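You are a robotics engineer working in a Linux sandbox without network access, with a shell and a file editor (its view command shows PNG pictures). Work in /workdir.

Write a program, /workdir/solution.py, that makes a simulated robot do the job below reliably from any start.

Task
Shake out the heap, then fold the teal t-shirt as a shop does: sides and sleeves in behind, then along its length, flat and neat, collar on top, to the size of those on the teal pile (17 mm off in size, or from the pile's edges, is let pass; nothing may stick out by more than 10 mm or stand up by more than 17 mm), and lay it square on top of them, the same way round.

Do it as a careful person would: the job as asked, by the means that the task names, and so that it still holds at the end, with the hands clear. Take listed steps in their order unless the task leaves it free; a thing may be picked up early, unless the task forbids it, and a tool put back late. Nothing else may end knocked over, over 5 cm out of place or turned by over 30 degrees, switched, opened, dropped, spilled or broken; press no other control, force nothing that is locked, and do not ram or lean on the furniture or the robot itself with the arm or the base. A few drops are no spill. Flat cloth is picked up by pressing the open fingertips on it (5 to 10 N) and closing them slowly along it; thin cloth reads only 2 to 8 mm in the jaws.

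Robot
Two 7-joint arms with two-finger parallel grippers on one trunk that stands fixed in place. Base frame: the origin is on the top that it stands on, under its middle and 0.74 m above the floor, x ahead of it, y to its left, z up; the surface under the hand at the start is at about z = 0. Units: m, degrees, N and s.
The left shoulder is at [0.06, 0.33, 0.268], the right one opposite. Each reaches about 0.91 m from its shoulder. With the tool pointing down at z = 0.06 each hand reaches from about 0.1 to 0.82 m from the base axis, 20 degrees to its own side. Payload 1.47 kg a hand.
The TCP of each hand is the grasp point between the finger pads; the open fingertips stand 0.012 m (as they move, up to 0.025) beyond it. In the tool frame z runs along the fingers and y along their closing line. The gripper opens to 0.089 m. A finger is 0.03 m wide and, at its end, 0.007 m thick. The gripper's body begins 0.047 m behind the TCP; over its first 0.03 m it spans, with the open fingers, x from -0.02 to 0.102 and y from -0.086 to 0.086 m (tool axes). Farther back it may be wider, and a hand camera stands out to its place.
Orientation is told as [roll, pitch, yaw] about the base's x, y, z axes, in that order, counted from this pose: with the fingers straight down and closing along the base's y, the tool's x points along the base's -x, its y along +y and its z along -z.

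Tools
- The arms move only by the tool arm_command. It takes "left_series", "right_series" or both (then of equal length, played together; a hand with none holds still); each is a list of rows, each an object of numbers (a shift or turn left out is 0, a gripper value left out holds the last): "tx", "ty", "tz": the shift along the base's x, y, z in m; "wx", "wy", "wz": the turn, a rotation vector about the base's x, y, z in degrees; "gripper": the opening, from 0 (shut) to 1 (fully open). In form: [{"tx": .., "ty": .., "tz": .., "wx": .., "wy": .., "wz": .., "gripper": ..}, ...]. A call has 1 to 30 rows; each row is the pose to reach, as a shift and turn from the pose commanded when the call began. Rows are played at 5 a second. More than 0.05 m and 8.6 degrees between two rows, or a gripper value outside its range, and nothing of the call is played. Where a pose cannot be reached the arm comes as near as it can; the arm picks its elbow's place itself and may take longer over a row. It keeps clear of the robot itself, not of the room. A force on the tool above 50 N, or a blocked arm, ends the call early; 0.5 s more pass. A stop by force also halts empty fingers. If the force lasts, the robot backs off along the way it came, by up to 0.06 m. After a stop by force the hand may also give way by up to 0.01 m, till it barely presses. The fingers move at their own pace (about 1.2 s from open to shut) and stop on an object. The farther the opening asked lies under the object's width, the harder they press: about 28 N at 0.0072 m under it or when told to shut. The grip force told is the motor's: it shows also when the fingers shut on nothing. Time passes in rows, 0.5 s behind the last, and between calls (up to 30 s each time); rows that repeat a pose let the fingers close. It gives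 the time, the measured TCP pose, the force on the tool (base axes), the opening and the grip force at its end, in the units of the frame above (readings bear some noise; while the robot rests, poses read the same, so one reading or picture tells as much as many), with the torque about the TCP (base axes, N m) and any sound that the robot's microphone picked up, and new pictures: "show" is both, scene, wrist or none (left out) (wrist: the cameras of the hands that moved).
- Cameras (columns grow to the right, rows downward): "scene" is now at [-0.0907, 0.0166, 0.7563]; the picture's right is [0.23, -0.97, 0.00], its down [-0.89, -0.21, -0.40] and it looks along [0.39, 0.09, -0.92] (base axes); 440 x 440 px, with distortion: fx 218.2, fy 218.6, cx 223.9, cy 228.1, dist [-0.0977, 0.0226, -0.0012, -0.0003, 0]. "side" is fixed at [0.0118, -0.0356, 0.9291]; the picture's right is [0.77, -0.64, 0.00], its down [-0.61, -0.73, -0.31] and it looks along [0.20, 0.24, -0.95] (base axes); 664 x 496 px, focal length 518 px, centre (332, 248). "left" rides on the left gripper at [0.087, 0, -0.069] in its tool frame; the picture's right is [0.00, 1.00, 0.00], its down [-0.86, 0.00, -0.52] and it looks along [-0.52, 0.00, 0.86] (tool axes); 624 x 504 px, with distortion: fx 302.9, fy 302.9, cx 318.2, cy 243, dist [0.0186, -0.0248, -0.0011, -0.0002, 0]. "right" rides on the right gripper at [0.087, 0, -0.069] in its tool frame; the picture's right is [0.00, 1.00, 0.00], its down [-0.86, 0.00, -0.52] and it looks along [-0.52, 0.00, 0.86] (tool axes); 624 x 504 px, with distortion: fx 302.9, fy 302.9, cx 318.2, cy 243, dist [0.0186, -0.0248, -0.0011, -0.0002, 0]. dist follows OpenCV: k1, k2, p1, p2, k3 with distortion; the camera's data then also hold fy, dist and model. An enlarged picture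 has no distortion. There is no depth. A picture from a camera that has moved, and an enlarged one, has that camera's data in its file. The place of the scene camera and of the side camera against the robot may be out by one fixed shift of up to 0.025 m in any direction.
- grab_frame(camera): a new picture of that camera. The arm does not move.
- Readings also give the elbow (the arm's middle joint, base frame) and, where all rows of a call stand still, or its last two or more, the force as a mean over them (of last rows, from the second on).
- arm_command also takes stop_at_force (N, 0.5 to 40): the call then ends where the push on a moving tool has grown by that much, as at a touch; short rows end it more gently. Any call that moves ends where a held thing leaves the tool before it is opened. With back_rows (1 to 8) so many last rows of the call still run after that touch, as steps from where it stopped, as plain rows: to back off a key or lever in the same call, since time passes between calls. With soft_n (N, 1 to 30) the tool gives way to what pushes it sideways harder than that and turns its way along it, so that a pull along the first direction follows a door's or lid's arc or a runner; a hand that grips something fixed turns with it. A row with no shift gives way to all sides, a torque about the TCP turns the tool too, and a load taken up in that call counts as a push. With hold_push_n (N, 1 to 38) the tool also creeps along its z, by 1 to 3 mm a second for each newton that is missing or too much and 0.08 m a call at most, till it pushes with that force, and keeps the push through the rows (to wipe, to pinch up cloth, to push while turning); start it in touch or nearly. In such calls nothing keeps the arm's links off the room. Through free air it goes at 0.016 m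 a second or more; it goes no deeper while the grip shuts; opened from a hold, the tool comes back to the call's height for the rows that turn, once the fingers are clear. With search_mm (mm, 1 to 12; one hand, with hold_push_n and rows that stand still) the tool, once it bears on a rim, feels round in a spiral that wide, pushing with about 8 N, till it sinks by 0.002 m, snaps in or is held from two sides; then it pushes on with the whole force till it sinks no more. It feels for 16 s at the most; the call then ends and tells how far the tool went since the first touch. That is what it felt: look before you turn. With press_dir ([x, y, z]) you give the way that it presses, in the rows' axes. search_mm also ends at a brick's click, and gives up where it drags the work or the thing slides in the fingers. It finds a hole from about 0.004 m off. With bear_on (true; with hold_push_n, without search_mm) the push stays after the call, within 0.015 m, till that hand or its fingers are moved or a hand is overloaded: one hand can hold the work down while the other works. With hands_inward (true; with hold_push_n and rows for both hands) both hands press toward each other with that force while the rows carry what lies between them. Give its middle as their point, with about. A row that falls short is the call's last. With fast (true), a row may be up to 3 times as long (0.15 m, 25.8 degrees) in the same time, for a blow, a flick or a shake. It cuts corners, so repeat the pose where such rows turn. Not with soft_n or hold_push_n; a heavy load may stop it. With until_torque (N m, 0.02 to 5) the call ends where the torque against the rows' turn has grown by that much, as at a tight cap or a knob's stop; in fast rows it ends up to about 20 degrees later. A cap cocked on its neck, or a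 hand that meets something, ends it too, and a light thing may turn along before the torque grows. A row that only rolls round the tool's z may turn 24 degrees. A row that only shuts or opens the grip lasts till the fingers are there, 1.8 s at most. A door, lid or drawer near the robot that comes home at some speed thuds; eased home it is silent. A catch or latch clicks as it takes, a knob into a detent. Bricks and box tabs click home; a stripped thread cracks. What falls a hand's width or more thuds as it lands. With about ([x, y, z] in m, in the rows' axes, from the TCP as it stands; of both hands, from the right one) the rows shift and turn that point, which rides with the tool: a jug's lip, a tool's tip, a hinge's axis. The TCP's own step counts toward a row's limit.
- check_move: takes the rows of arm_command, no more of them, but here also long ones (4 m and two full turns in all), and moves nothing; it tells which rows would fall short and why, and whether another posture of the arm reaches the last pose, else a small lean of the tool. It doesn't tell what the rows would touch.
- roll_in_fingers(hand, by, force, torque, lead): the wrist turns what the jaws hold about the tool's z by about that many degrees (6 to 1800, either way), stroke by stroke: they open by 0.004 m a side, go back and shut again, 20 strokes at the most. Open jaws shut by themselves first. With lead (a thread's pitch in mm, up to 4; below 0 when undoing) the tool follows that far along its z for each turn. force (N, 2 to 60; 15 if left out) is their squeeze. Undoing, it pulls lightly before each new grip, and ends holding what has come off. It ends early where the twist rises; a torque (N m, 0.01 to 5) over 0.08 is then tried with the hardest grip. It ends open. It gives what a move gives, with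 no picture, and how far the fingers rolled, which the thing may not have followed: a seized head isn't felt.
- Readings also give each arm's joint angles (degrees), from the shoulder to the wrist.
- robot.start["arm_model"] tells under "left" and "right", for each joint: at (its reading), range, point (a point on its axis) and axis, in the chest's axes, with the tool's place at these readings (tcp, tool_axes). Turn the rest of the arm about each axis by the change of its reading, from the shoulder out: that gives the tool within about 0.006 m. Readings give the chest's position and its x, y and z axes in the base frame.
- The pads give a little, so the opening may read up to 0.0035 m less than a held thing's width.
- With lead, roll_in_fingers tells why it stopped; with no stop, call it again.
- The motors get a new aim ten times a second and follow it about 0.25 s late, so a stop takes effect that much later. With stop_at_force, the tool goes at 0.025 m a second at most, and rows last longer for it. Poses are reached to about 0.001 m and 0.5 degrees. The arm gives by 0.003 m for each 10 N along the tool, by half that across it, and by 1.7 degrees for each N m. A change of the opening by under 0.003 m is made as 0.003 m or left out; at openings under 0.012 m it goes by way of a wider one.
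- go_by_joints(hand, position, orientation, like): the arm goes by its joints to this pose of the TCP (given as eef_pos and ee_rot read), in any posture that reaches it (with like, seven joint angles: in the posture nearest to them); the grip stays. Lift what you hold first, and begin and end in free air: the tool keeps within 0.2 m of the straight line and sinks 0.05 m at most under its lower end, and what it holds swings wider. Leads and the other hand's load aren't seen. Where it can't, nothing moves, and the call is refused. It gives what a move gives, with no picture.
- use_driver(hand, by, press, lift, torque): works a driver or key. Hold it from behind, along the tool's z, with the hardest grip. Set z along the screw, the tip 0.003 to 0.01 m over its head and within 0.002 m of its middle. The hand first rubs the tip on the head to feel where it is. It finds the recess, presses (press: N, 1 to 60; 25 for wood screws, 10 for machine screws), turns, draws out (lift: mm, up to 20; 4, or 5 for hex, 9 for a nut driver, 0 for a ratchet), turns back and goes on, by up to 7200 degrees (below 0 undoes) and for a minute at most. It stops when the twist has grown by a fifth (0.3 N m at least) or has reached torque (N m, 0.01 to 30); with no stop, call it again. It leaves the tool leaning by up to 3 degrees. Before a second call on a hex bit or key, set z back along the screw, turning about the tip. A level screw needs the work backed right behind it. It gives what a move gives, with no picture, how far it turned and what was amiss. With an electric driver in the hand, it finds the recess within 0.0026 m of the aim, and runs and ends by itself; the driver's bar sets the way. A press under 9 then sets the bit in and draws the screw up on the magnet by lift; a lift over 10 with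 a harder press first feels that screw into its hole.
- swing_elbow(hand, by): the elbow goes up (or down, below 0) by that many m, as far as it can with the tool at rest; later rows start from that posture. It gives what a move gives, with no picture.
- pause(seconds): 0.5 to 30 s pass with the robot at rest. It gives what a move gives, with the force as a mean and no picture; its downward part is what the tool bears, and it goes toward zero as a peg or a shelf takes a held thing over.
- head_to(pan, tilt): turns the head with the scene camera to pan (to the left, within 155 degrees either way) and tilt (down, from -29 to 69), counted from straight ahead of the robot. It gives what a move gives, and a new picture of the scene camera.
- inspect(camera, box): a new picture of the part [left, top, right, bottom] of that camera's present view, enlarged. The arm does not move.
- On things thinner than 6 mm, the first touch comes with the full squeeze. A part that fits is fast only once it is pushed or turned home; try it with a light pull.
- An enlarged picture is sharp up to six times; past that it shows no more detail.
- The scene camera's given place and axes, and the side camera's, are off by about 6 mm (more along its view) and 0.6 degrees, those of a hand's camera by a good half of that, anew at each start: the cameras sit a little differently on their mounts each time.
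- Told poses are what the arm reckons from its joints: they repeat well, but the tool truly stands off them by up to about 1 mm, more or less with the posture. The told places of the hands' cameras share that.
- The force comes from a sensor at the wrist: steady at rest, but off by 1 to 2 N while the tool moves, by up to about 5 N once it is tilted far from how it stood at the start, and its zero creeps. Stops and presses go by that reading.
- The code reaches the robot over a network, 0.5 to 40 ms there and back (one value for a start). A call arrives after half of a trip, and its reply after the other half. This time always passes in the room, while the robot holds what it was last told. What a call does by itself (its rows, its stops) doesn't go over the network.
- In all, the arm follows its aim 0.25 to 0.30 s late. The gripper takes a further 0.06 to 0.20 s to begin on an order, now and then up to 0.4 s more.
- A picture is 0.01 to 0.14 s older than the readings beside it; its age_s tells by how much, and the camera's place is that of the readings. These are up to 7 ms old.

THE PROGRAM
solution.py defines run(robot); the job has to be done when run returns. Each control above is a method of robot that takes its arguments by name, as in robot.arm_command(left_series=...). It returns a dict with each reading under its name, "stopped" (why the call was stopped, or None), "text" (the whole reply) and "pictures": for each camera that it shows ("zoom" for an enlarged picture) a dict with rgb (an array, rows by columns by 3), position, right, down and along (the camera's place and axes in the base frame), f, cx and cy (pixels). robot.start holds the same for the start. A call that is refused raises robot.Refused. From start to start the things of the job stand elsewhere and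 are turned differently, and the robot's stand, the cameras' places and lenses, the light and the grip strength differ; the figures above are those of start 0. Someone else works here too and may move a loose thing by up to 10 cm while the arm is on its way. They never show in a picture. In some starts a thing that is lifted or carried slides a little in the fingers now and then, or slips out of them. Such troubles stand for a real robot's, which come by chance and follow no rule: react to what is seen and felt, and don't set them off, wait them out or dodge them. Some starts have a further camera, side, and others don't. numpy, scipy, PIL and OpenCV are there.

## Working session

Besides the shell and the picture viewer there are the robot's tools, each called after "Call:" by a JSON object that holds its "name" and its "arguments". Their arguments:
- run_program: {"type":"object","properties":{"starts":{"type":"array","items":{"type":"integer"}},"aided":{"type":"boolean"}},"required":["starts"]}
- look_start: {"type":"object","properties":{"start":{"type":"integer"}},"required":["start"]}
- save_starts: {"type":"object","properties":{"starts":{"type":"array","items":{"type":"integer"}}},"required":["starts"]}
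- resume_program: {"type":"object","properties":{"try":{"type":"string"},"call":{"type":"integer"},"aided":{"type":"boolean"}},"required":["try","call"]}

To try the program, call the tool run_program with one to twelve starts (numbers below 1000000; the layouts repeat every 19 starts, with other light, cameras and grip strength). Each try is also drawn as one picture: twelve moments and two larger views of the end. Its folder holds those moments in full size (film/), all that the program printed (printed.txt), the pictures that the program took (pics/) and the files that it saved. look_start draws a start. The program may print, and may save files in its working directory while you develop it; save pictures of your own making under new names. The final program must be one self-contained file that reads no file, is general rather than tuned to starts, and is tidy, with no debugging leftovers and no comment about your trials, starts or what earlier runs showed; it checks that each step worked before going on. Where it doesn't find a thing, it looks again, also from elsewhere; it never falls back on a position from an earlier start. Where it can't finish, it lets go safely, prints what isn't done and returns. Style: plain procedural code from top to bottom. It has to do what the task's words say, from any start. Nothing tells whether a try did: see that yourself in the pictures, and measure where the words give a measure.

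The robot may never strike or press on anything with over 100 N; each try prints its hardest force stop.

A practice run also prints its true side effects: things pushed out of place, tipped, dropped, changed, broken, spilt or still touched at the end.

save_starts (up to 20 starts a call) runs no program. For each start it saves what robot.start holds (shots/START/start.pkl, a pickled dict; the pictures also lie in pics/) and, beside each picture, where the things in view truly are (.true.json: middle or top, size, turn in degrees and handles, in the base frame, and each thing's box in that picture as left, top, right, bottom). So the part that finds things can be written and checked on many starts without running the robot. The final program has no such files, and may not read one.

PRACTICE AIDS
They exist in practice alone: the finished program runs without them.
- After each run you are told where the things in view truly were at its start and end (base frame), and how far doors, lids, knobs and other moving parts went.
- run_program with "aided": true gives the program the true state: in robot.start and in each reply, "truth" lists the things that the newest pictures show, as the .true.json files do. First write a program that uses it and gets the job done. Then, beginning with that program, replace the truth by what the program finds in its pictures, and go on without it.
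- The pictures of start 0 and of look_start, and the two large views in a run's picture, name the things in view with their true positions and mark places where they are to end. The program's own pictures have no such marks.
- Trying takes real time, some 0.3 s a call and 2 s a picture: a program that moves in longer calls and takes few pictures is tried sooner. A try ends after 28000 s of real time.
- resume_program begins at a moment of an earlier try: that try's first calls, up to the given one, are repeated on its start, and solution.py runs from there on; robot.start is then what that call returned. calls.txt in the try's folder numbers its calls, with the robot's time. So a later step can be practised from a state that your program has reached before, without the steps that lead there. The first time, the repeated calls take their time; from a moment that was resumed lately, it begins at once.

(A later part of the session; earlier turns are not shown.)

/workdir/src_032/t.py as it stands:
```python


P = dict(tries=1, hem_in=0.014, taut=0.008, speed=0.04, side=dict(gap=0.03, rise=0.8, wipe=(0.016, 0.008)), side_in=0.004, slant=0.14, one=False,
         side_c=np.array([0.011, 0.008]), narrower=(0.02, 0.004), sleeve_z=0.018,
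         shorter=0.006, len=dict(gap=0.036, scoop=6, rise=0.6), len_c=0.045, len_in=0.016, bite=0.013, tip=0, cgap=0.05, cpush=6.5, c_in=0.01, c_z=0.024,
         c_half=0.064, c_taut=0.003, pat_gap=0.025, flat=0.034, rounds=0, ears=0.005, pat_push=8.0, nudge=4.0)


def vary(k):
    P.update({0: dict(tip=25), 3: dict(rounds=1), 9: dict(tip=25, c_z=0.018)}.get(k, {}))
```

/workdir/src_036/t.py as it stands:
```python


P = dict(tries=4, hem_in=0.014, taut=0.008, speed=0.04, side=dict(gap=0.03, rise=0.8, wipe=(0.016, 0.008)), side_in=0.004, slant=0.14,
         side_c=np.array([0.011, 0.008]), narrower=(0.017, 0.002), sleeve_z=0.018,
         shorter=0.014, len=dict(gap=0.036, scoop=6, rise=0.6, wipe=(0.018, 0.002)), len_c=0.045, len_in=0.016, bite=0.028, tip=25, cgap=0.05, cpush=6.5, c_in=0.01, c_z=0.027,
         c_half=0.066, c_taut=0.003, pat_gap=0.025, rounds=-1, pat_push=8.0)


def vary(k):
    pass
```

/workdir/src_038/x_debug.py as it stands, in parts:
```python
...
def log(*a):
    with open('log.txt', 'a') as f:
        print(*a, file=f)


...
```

```bash
cd /workdir && cat > dev/rec.py <<'E'
import cv2,glob,numpy as np,sys,re
rows=[]; n=int(sys.argv[3]); H=2100//n
for s in sys.argv[2].split(','):
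    fs=[f for f in sorted(glob.glob(f'/workdir/runs/{sys.argv[1]}_start{s}/m*.png'),key=lambda f:int(re.search(r'/m(\d+)_',f).group(1))) if re.search('_(heap|first|open).png',f)]
    fs=[f for f,g in zip(fs,fs[1:]+['']) if f.split('_')[-1]!=g.split('_')[-1]]
    fs=[f for f,g in zip(fs,['']+fs) if not (f.endswith('heap.png') and g.split('_')[-1] in ('first.png','open.png') and 0)]
    keep=[]
    for f in fs[1:]:
        im=cv2.resize(cv2.imread(f),(H,H),interpolation=cv2.INTER_AREA); im=np.clip(im*min(2.0,125/np.median(im.max(2))),0,255).astype('u1')
        if keep and f.endswith('heap.png') and np.abs(im.astype(int)-last).mean()<14: continue
        last=im.copy(); cv2.putText(im,f'{s} '+f.split('_')[-1][:-4],(2,12),0,.45,(0,0,255),1); keep.append(im)
    rows.append(np.pad(np.hstack(keep[:n]),((0,0),(0,H*max(n-len(keep),0)),(0,0))))
cv2.imwrite('/tmp/a.png',np.vstack(rows))
E
python3 dev/rec.py 042 106,98,102,105,101,104 13; grep -h '^hem 0\|^stretch\|^open\|^misfit\|^both\|!!' runs/042_start106/log.txt | cut -c1-130 | head -40
```

```text
misfit 0.114 30
both ends: room -0.238 {'left': [0.06, 0.01, 0.0, 26.95, -35.65, -18.13], 'right': [0.25, 0.12, 0.0, 32.67, 0.0, 0.0]}
stretch 0.221 3.6
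hem 0.024 0.294 [[0.517, -0.11], [0.511, 0.184]] 1 area 0.0931
open 180 [ 0.576 -0.009] width 0.316 lengths [0.406 0.391] 0.419 sleeves [ 0.202 -0.208] area 0.1357
!! Spoilt test side 
misfit 0.031 180
both ends: room 0.025 {'left': [0.18, -0.08, 0.0, -148.38, 0.0, 0.0], 'right': [0.57, 0.13, 0.0, 22.12, 18.53, 7.53]}
stretch 0.24 2.7
both ends: room 0.025 {'right': [0.49, 0.01, 0.0, 4.11, 0.0, 0.0], 'left': [0.16, -0.0, 0.0, -2.42, 0.0, 0.0]}
stretch 0.191 2.5
hem 0.064 0.236 [[0.487, 0.066], [0.319, 0.232]] 45 area 0.0628
both ends: room 0.025 {'left': [0.31, 0.22, 0.0, -95.7, 0.99, 9.95], 'right': [0.47, 0.07, 0.0, 7.42, 0.0, 0.0]}
stretch 0.13 2.6
open -180 [ 0.575 -0.004] width 0.257 lengths [0.395 0.354] 0.405 sleeves [ 0.153 -0.137] area 0.0983
!! Spoilt the shirt does not lie open 
misfit 0.034 170
both ends: room 0.025 {'left': [0.18, -0.06, 0.0, 13.94, 0.0, 0.0], 'right': [0.56, 0.1, 0.0, 32.87, 0.0, 0.0]}
stretch 0.23 1.7
both ends: room 0.025 {'right': [0.54, -0.03, 0.0, -5.85, 0.0, 0.0], 'left': [0.14, 0.0, 0.0, -2.55, -19.98, 0.89]}
stretch 0.226 1.8
hem 0.057 0.265 [[0.471, 0.068], [0.247, 0.21]] 58 area 0.0811
both ends: room 0.025 {'left': [0.25, 0.19, 0.0, -81.09, -3.1, 19.76], 'right': [0.46, 0.06, 0.0, 15.5, 0.0, 0.0]}
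stretch 0.14 2.2
open -178 [ 0.583 -0.004] width 0.271 lengths [0.391 0.369] 0.41 sleeves [ 0.174 -0.152] area 0.1095
!! Spoilt the shirt does not lie open 
misfit 0.024 180
both ends: room 0.025 {'left': [0.19, -0.08, 0.0, 16.52, -9.59, -2.84], 'right': [0.56, 0.12, 0.0, 37.34, 7.95, 6.07]}
stretch 0.25 2.6
both ends: room 0.02 {'right': [0.55, -0.0, 0.0, 1.76, 0.0, 0.0], 'left': [0.12, -0.01, 0.0, 0.38, -40.0, -0.27]}
stretch 0.25 2.7
hem 0.045 0.294 [[0.449, 0.043], [0.209, 0.213]] 55 area 0.0752
both ends: room 0.025 {'left': [0.21, 0.19, 0.0, -79.75, -5.34, 29.52], 'right': [0.43, 0.04, 0.0, 9.86, 0.0, 0.0]}
stretch 0.162 4.2
open 171 [ 0.588 -0.02 ] width 0.292 lengths [0.397 0.369] 0.405 sleeves [ 0.193 -0.153] area 0.1119
!! Spoilt the shirt does not lie open 
misfit 0.023 180
both ends: room 0.025 {'left': [0.19, -0.06, 0.0, -162.18, 0.0, 0.0], 'right': [0.56, 0.13, 0.0, 35.76, 8.11, 5.84]}
stretch 0.22 2.5
both ends: room 0.01 {'right': [0.52, -0.01, 0.0, -8.36, 0.0, 0.0], 'left': [0.11, 0.01, 0.0, 4.32, -39.89, -3.01]}
```

View /tmp/a.png

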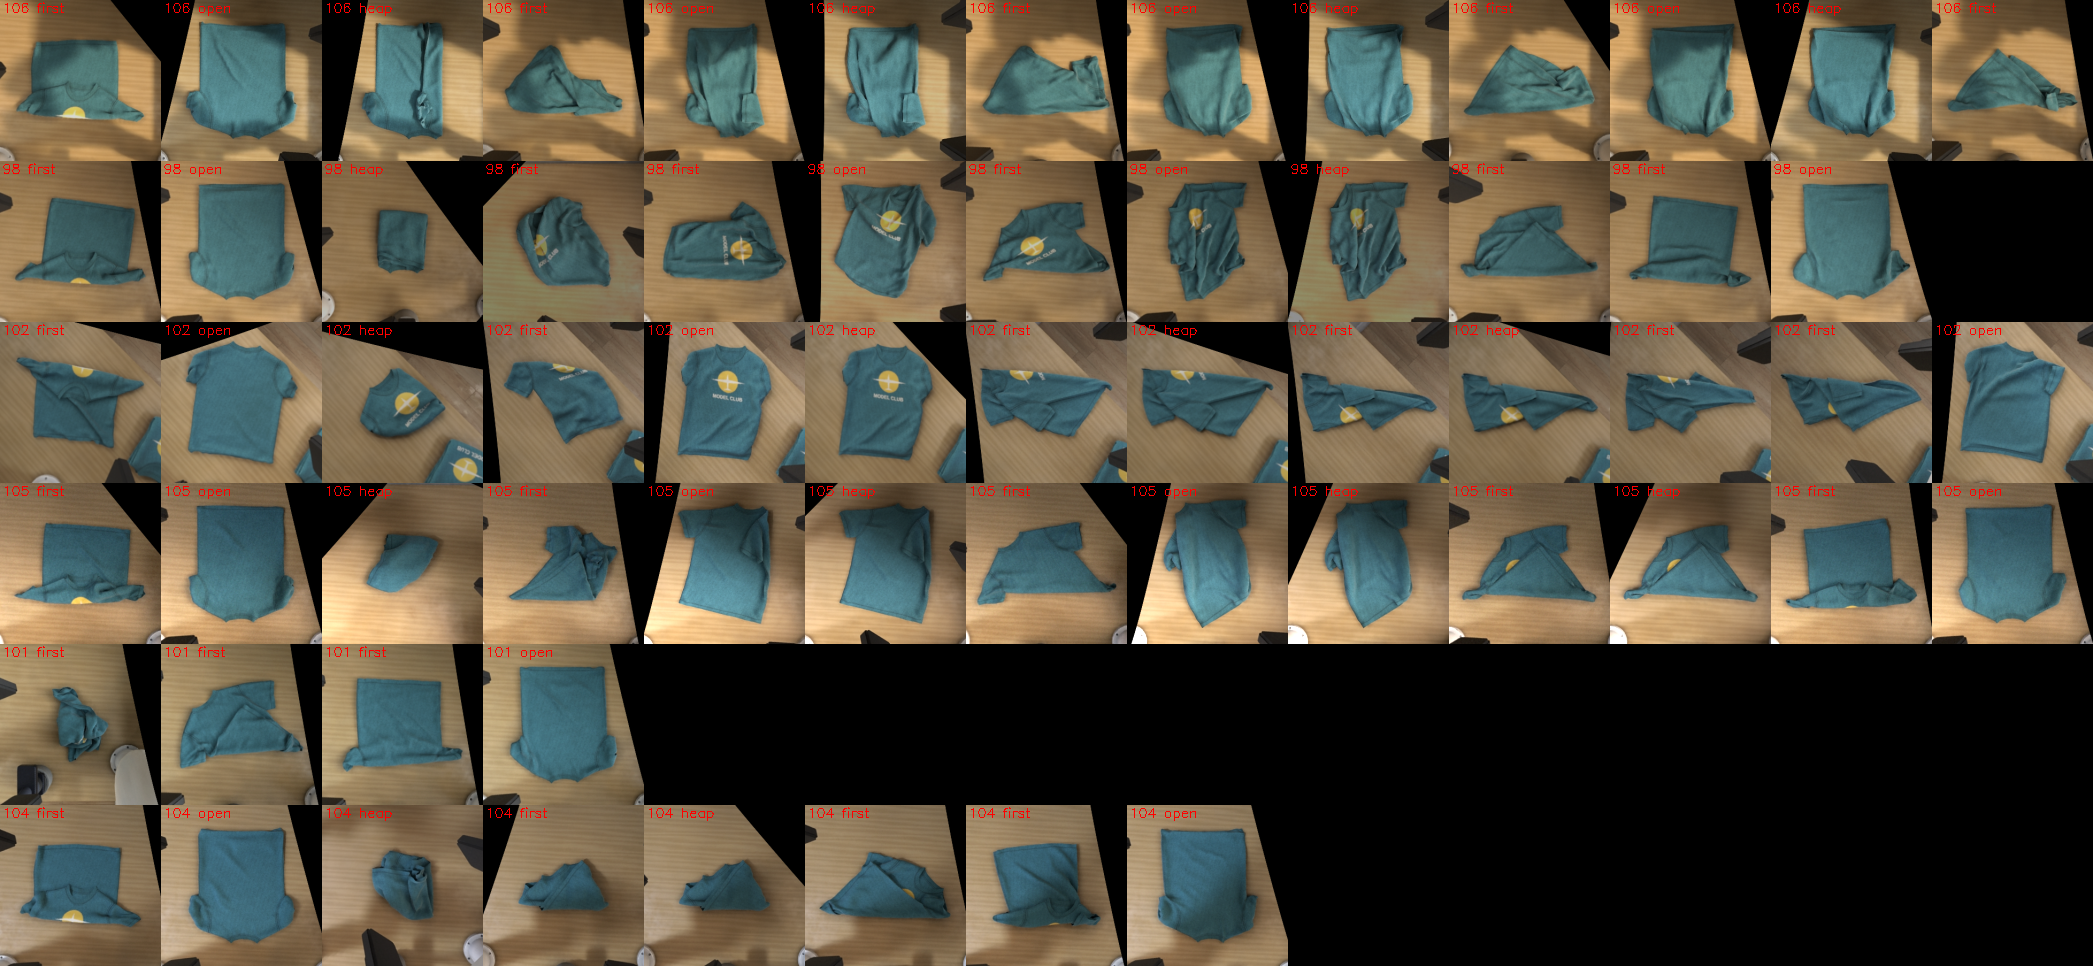

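```bash
cd /workdir && for d in runs/03[678]_start* runs/042_start*; do grep -B0 -A1 '^open ' $d/log.txt | grep -v '^--' | tr '\n' ' ' | sed 's/open /\nopen /g' | grep -v 'Spoilt' | grep open | sed "s/^open [-0-9]* \[[^]]*\]/${d##*/}/" | cut -c1-130; done | awk 'NF'
```

```text
036_start38 width 0.32 lengths [0.412 0.4  ] 0.428 sleeves [ 0.2  -0.21] area 0.1379 neck 0.013 
036_start39 width 0.32 lengths [0.394 0.393] 0.415 sleeves [ 0.191 -0.214] area 0.1331 neck -0.0 
036_start41 width 0.319 lengths [0.399 0.402] 0.421 sleeves [ 0.195 -0.194] area 0.133 neck -0.002 
036_start42 width 0.312 lengths [0.399 0.392] 0.418 sleeves [ 0.211 -0.192] area 0.1304 neck 0.004 
036_start43 width 0.32 lengths [0.41 0.4 ] 0.424 sleeves [ 0.186 -0.206] area 0.1357 neck 0.014 
open 
036_start45 width 0.316 lengths [0.408 0.405] 0.429 sleeves [ 0.196 -0.196] area 0.1339 neck 0.001 
036_start46 width 0.318 lengths [0.405 0.403] 0.428 sleeves [ 0.201 -0.199] area 0.1343 neck -0.003 
036_start48 width 0.318 lengths [0.405 0.403] 0.427 sleeves [ 0.194 -0.189] area 0.1345 neck -0.006 
036_start52 width 0.319 lengths [0.405 0.404] 0.426 sleeves [ 0.2   -0.187] area 0.136 neck -0.003 
037_start57 width 0.321 lengths [0.414 0.404] 0.428 sleeves [ 0.198 -0.22 ] area 0.1387 neck 0.013 
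037_start60 width 0.318 lengths [0.401 0.399] 0.424 sleeves [ 0.193 -0.205] area 0.1349 neck -0.001 
037_start62 width 0.321 lengths [0.413 0.402] 0.428 sleeves [ 0.204 -0.198] area 0.1381 neck 0.01 
037_start63 width 0.318 lengths [0.403 0.391] 0.419 sleeves [ 0.201 -0.197] area 0.1328 neck 0.016 
037_start64 width 0.317 lengths [0.403 0.405] 0.426 sleeves [ 0.192 -0.202] area 0.1341 neck 0.0 
037_start67 width 0.316 lengths [0.404 0.402] 0.423 sleeves [ 0.206 -0.193] area 0.1338 neck 0.004 
037_start68 width 0.316 lengths [0.399 0.388] 0.414 sleeves [ 0.193 -0.2  ] area 0.1318 neck 0.012 
037_start70 width 0.321 lengths [0.411 0.409] 0.43 sleeves [ 0.188 -0.195] area 0.1368 neck 0.004 
037_start72 width 0.309 lengths [0.399 0.396] 0.421 sleeves [ 0.197 -0.207] area 0.1303 neck 0.004 
037_start75 width 0.313 lengths [0.406 0.392] 0.419 sleeves [ 0.189 -0.189] area 0.1303 neck 0.014 
038_start77 width 0.319 lengths [0.407 0.403] 0.428 sleeves [ 0.187 -0.195] area 0.1352 neck -0.004 
open  
open  
038_start79 width 0.316 lengths [0.404 0.404] 0.425 sleeves [ 0.204 -0.191] area 0.1342 neck -0.009 
038_start81 width 0.318 lengths [0.409 0.391] 0.424 sleeves [ 0.193 -0.189] area 0.1331 neck 0.01 
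038_start82 width 0.316 lengths [0.411 0.401] 0.426 sleeves [ 0.194 -0.196] area 0.1332 neck 0.01 
038_start85 width 0.318 lengths [0.406 0.397] 0.421 sleeves [ 0.199 -0.193] area 0.1346 neck 0.01 
038_start87 width 0.317 lengths [0.406 0.392] 0.423 sleeves [ 0.197 -0.212] area 0.1347 neck 0.022 
038_start92 width 0.316 lengths [0.407 0.405] 0.428 sleeves [ 0.196 -0.186] area 0.1345 neck 0.008 
038_start93 width 0.317 lengths [0.4   0.403] 0.424 sleeves [ 0.196 -0.184] area 0.1334 neck -0.006 
038_start94 width 0.312 lengths [0.398 0.387] 0.415 sleeves [ 0.19  -0.204] area 0.1313 neck 0.01 
042_start100 width 0.32 lengths [0.408 0.39 ] 0.421 sleeves [ 0.197 -0.197] area 0.1333 neck 0.015 
042_start101 width 0.314 lengths [0.402 0.408] 0.428 sleeves [ 0.189 -0.206] area 0.1346 neck -0.006 
042_start102 width 0.317 lengths [0.4 0.4] 0.422 sleeves [ 0.201 -0.208] area 0.1353 neck -0.001 
open  
042_start102 width 0.314 lengths [0.396 0.37 ] 0.415 sleeves [ 0.185 -0.187] area 0.1253 neck 0.019 
042_start103 width 0.318 lengths [0.403 0.413] 0.432 sleeves [ 0.22  -0.197] area 0.1359 neck -0.013 
042_start104 width 0.316 lengths [0.397 0.387] 0.417 sleeves [ 0.195 -0.197] area 0.1316 neck 0.01 
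042_start104 width 0.31 lengths [0.397 0.374] 0.413 sleeves [ 0.191 -0.18 ] area 0.1254 neck 0.014 
042_start105 width 0.32 lengths [0.408 0.409] 0.43 sleeves [ 0.198 -0.188] area 0.1357 neck -0.0 
open  
open  
042_start105 width 0.313 lengths [0.402 0.406] 0.425 sleeves [ 0.207 -0.194] area 0.1341 neck 0.001 
042_start106 width 0.316 lengths [0.406 0.391] 0.419 sleeves [ 0.202 -0.208] area 0.1357 neck 0.012 
open  
open  
open  
open  
open  
open  
open  
042_start95 width 0.318 lengths [0.409 0.401] 0.425 sleeves [ 0.196 -0.189] area 0.1346 neck 0.009 
042_start96 width 0.315 lengths [0.396 0.388] 0.417 sleeves [ 0.206 -0.204] area 0.1322 neck 0.002 
042_start97 width 0.318 lengths [0.397 0.396] 0.419 sleeves [ 0.198 -0.201] area 0.1327 neck 0.001 
open  
042_start97 width 0.314 lengths [0.396 0.403] 0.422 sleeves [ 0.184 -0.175] area 0.1289 neck -0.009 
042_start98 width 0.317 lengths [0.406 0.406] 0.427 sleeves [ 0.198 -0.187] area 0.1355 neck -0.004 
open  
open  
042_start98 width 0.315 lengths [0.407 0.399] 0.426 sleeves [ 0.224 -0.208] area 0.1349 neck 0.003 
042_start99 width 0.318 lengths [0.401 0.39 ] 0.42 sleeves [ 0.208 -0.203] area 0.1326 neck 0.009 
```

```bash
cd /workdir && python3 - <<'E'
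import glob,re,numpy as np,ast
for d in sorted(glob.glob('runs/03[1678]_start*')+glob.glob('runs/042_start*')):
    L=open(d+'/log.txt').read().split('\n'); tee=[];pile=[]; first=None; pushed=False
    for l in L:
        if l.startswith('pinched') and first is None: first=l
        if l.startswith('push ') or l.startswith('carry'): pushed=True
        if l.startswith('    truth {') and first is None: tee.append(ast.literal_eval(l[10:])['centre'][:2])
        if l.startswith('    truth pile') and not pushed: pile.append(ast.literal_eval(l[15:l.index(']')+1])[:2])
    m=lambda a: np.ptp(a,axis=0).max() if a else 0
    miss=sum(1 for l in L if l.startswith('pinched') and re.search(r'gap 0\.0(00\d)? ',l))
    slips=[l[:60] for l in L if 'Slip' in l]
    if m(tee)>.004 or m(pile)>.004 or slips or miss: print(d,round(m(tee),3),round(m(pile),3),'misses',miss,slips)
E
grep -B3 -A12 'Slip' runs/042_start101/log.txt | grep -v truth | cut -c1-250; grep -B3 -A8 'Slip' runs/042_start102/log.txt | grep -v truth | cut -c1-250
```

```text
runs/036_start43 0.0 0.0 misses 3 ["!! Slip [{'left': array([ 0.45888302,  0.16629832,  0.33    "]
runs/036_start45 0.0 0.0 misses 1 []
runs/036_start51 0.0 0.0 misses 0 ["!! Slip [{'left': array([  0.1975    ,   0.14302903,   0.446", "!! Slip [{'left': array([ 5.90000000e-01,  1.17798064e-15,  ", "!! Slip [{'left': array([  0.58753767,   0.03128689,   0.16 "]
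runs/037_start57 0.0 0.0 misses 1 []
runs/037_start72 0.0 0.0 misses 0 ["!! Slip [{'left': array([ 0.226     ,  0.13605404,  0.37    "]
runs/038_start78 0.0 0.0 misses 1 []
runs/042_start101 0.0 0.0 misses 0 ['!! Slip the cloth left a hand ']
runs/042_start102 0.0 0.0 misses 0 ['!! Slip the cloth left a hand ']
   press {'l': (4.8, 0.0017), 'r': (6.0, 0.0)}
pinched t 119.7 | l [0.493, 0.091, 0.029] F5.5 gap 0.0055 q[38, 23, -9, 123, 6, 33, -62] | r [0.508, -0.177, 0.027] F6.0 gap 0.0036 q[3, 21, 14, 127, -9, 32, -67]
   >> 124.5 stopped in row 21 (left hand): the held thing left the tool; the commanded pose is now the measured one [([-0.066, 0.4339, 0.5172], [0.1747, 0.1448, 0.4296]), ([-0.032, -0.3158, 0.551], [0.1764, -0.145, 0.4343])]
!! Slip the cloth left a hand 
== lay_by_hem 130.4
hem 0.071 0.273 [[0.33, -0.051], [0.064, -0.111]] 103 area 0.0319
!! Spoilt the hem does not lie open 
== make_room 142.7
astray 0.0 [0. 0.] 0
work place [0.37 0.  ] -180 -0.097
== spread 142.7
misfit 0.103 -140
both ends: room 0.024 {'left': [0.33, -0.1, 0.0, 23.14, -18.39, -7.86], 'right': [0.08, -0.12, 0.0, 15.46, -38.55, -10.66]}
   press {'l': (6.3, 0.0012), 'r': (4.8, 0.0007)}
pinched t 83.8 | l [0.346, 0.392, 0.027] F6.5 gap 0.0053 q[-54, -8, 46, 164, 17, 22, 57] | r [0.308, 0.13, 0.027] F4.1 gap 0.0048 q[46, 28, 16, 116, -12, 36, -11]
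   >> 85.5 stopped in row 4 (left hand): the held thing left the tool; the commanded pose is now the measured one [([-0.0302, 0.2011, 0.5209], [0.3243, 0.3846, 0.1361]), ([0.1199, -0.2469, 0.5479], [0.275, 0.1062, 0.1356])]
!! Slip the cloth left a hand 
      elbow left 87.6 [0.11  0.112] [0.086 0.083]
      elbow left 89.1 [0.002 0.002] [0.08  0.082]
== lay_by_hem 93.7
hem 0.025 0.295 [[0.266, 0.374], [0.224, 0.082]] 2 area 0.086
hem room 0.025 {'left': [0.277, 0.352, 0.002, 81.815, -4.271, -29.694], 'right': [0.241, 0.1, 0.002, 81.815, 0.0, 0.0]}
   press {'l': (2.0, 0.002), 'r': (3.7, 0.002)}
```

```bash
cd /workdir && wc -l src/* && cat mk.sh && cat src/t.py && cat /tmp/ed.py
```

```text
   207 src/a_body.py
   362 src/b_motion.py
   234 src/c_see.py
  1098 src/d_job.py
    12 src/t.py
    38 src/t_back.py
    60 src/t_flap.py
    38 src/t_ik.py
    12 src/t_plain.py
    63 src/t_push.py
    36 src/t_push2.py
    50 src/t_trouble.py
   108 src/x_debug.py
   229 src/x_first.py
    65 src/x_see.py
  2612 total
cat src/a_body.py src/b_motion.py src/c_see.py src/d_job.py src/x_debug.py src/${1:-t}.py > solution.py


P = dict(hem_in=0.014, taut=0.008, speed=0.04, side=dict(gap=0.03, rise=0.8, wipe=(0.016, 0.008)), side_in=0.004, slant=0.14,
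         side_c=np.array([0.011, 0.008]), narrower=(0.015, 0.007), sleeve_z=0.018,
         shorter=0.004, len=dict(gap=0.036, scoop=6, rise=0.6, wipe=(0.018, 0.002)), len_c=0.045, len_in=0.016, bite=0.018, tip=25, cgap=0.05, cpush=6.5, c_in=0.01, c_z=0.027,
         c_half=0.066, c_taut=0.003, pat_gap=0.025, tries=4, rounds=-1, pat_push=8.0)


def vary(k):
    pass
def trouble(robot, step, setbacks):
    pass
import re
def sub(path, old, new, count=1):
    s=open(path).read()
    assert s.count(old)>=1, (path, old[:60])
    assert count!=1 or s.count(old)==1, ('many', old[:60])
    open(path,'w').write(s.replace(old,new))
def between(path, start, end, new):
    s=open(path).read()
    i=s.index(start); j=s.index(end,i) if end else len(s)
    open(path,'w').write(s[:i]+new+s[j:])
A,B,C,D='src/a_body.py','src/b_motion.py','src/c_see.py','src/d_job.py'
```

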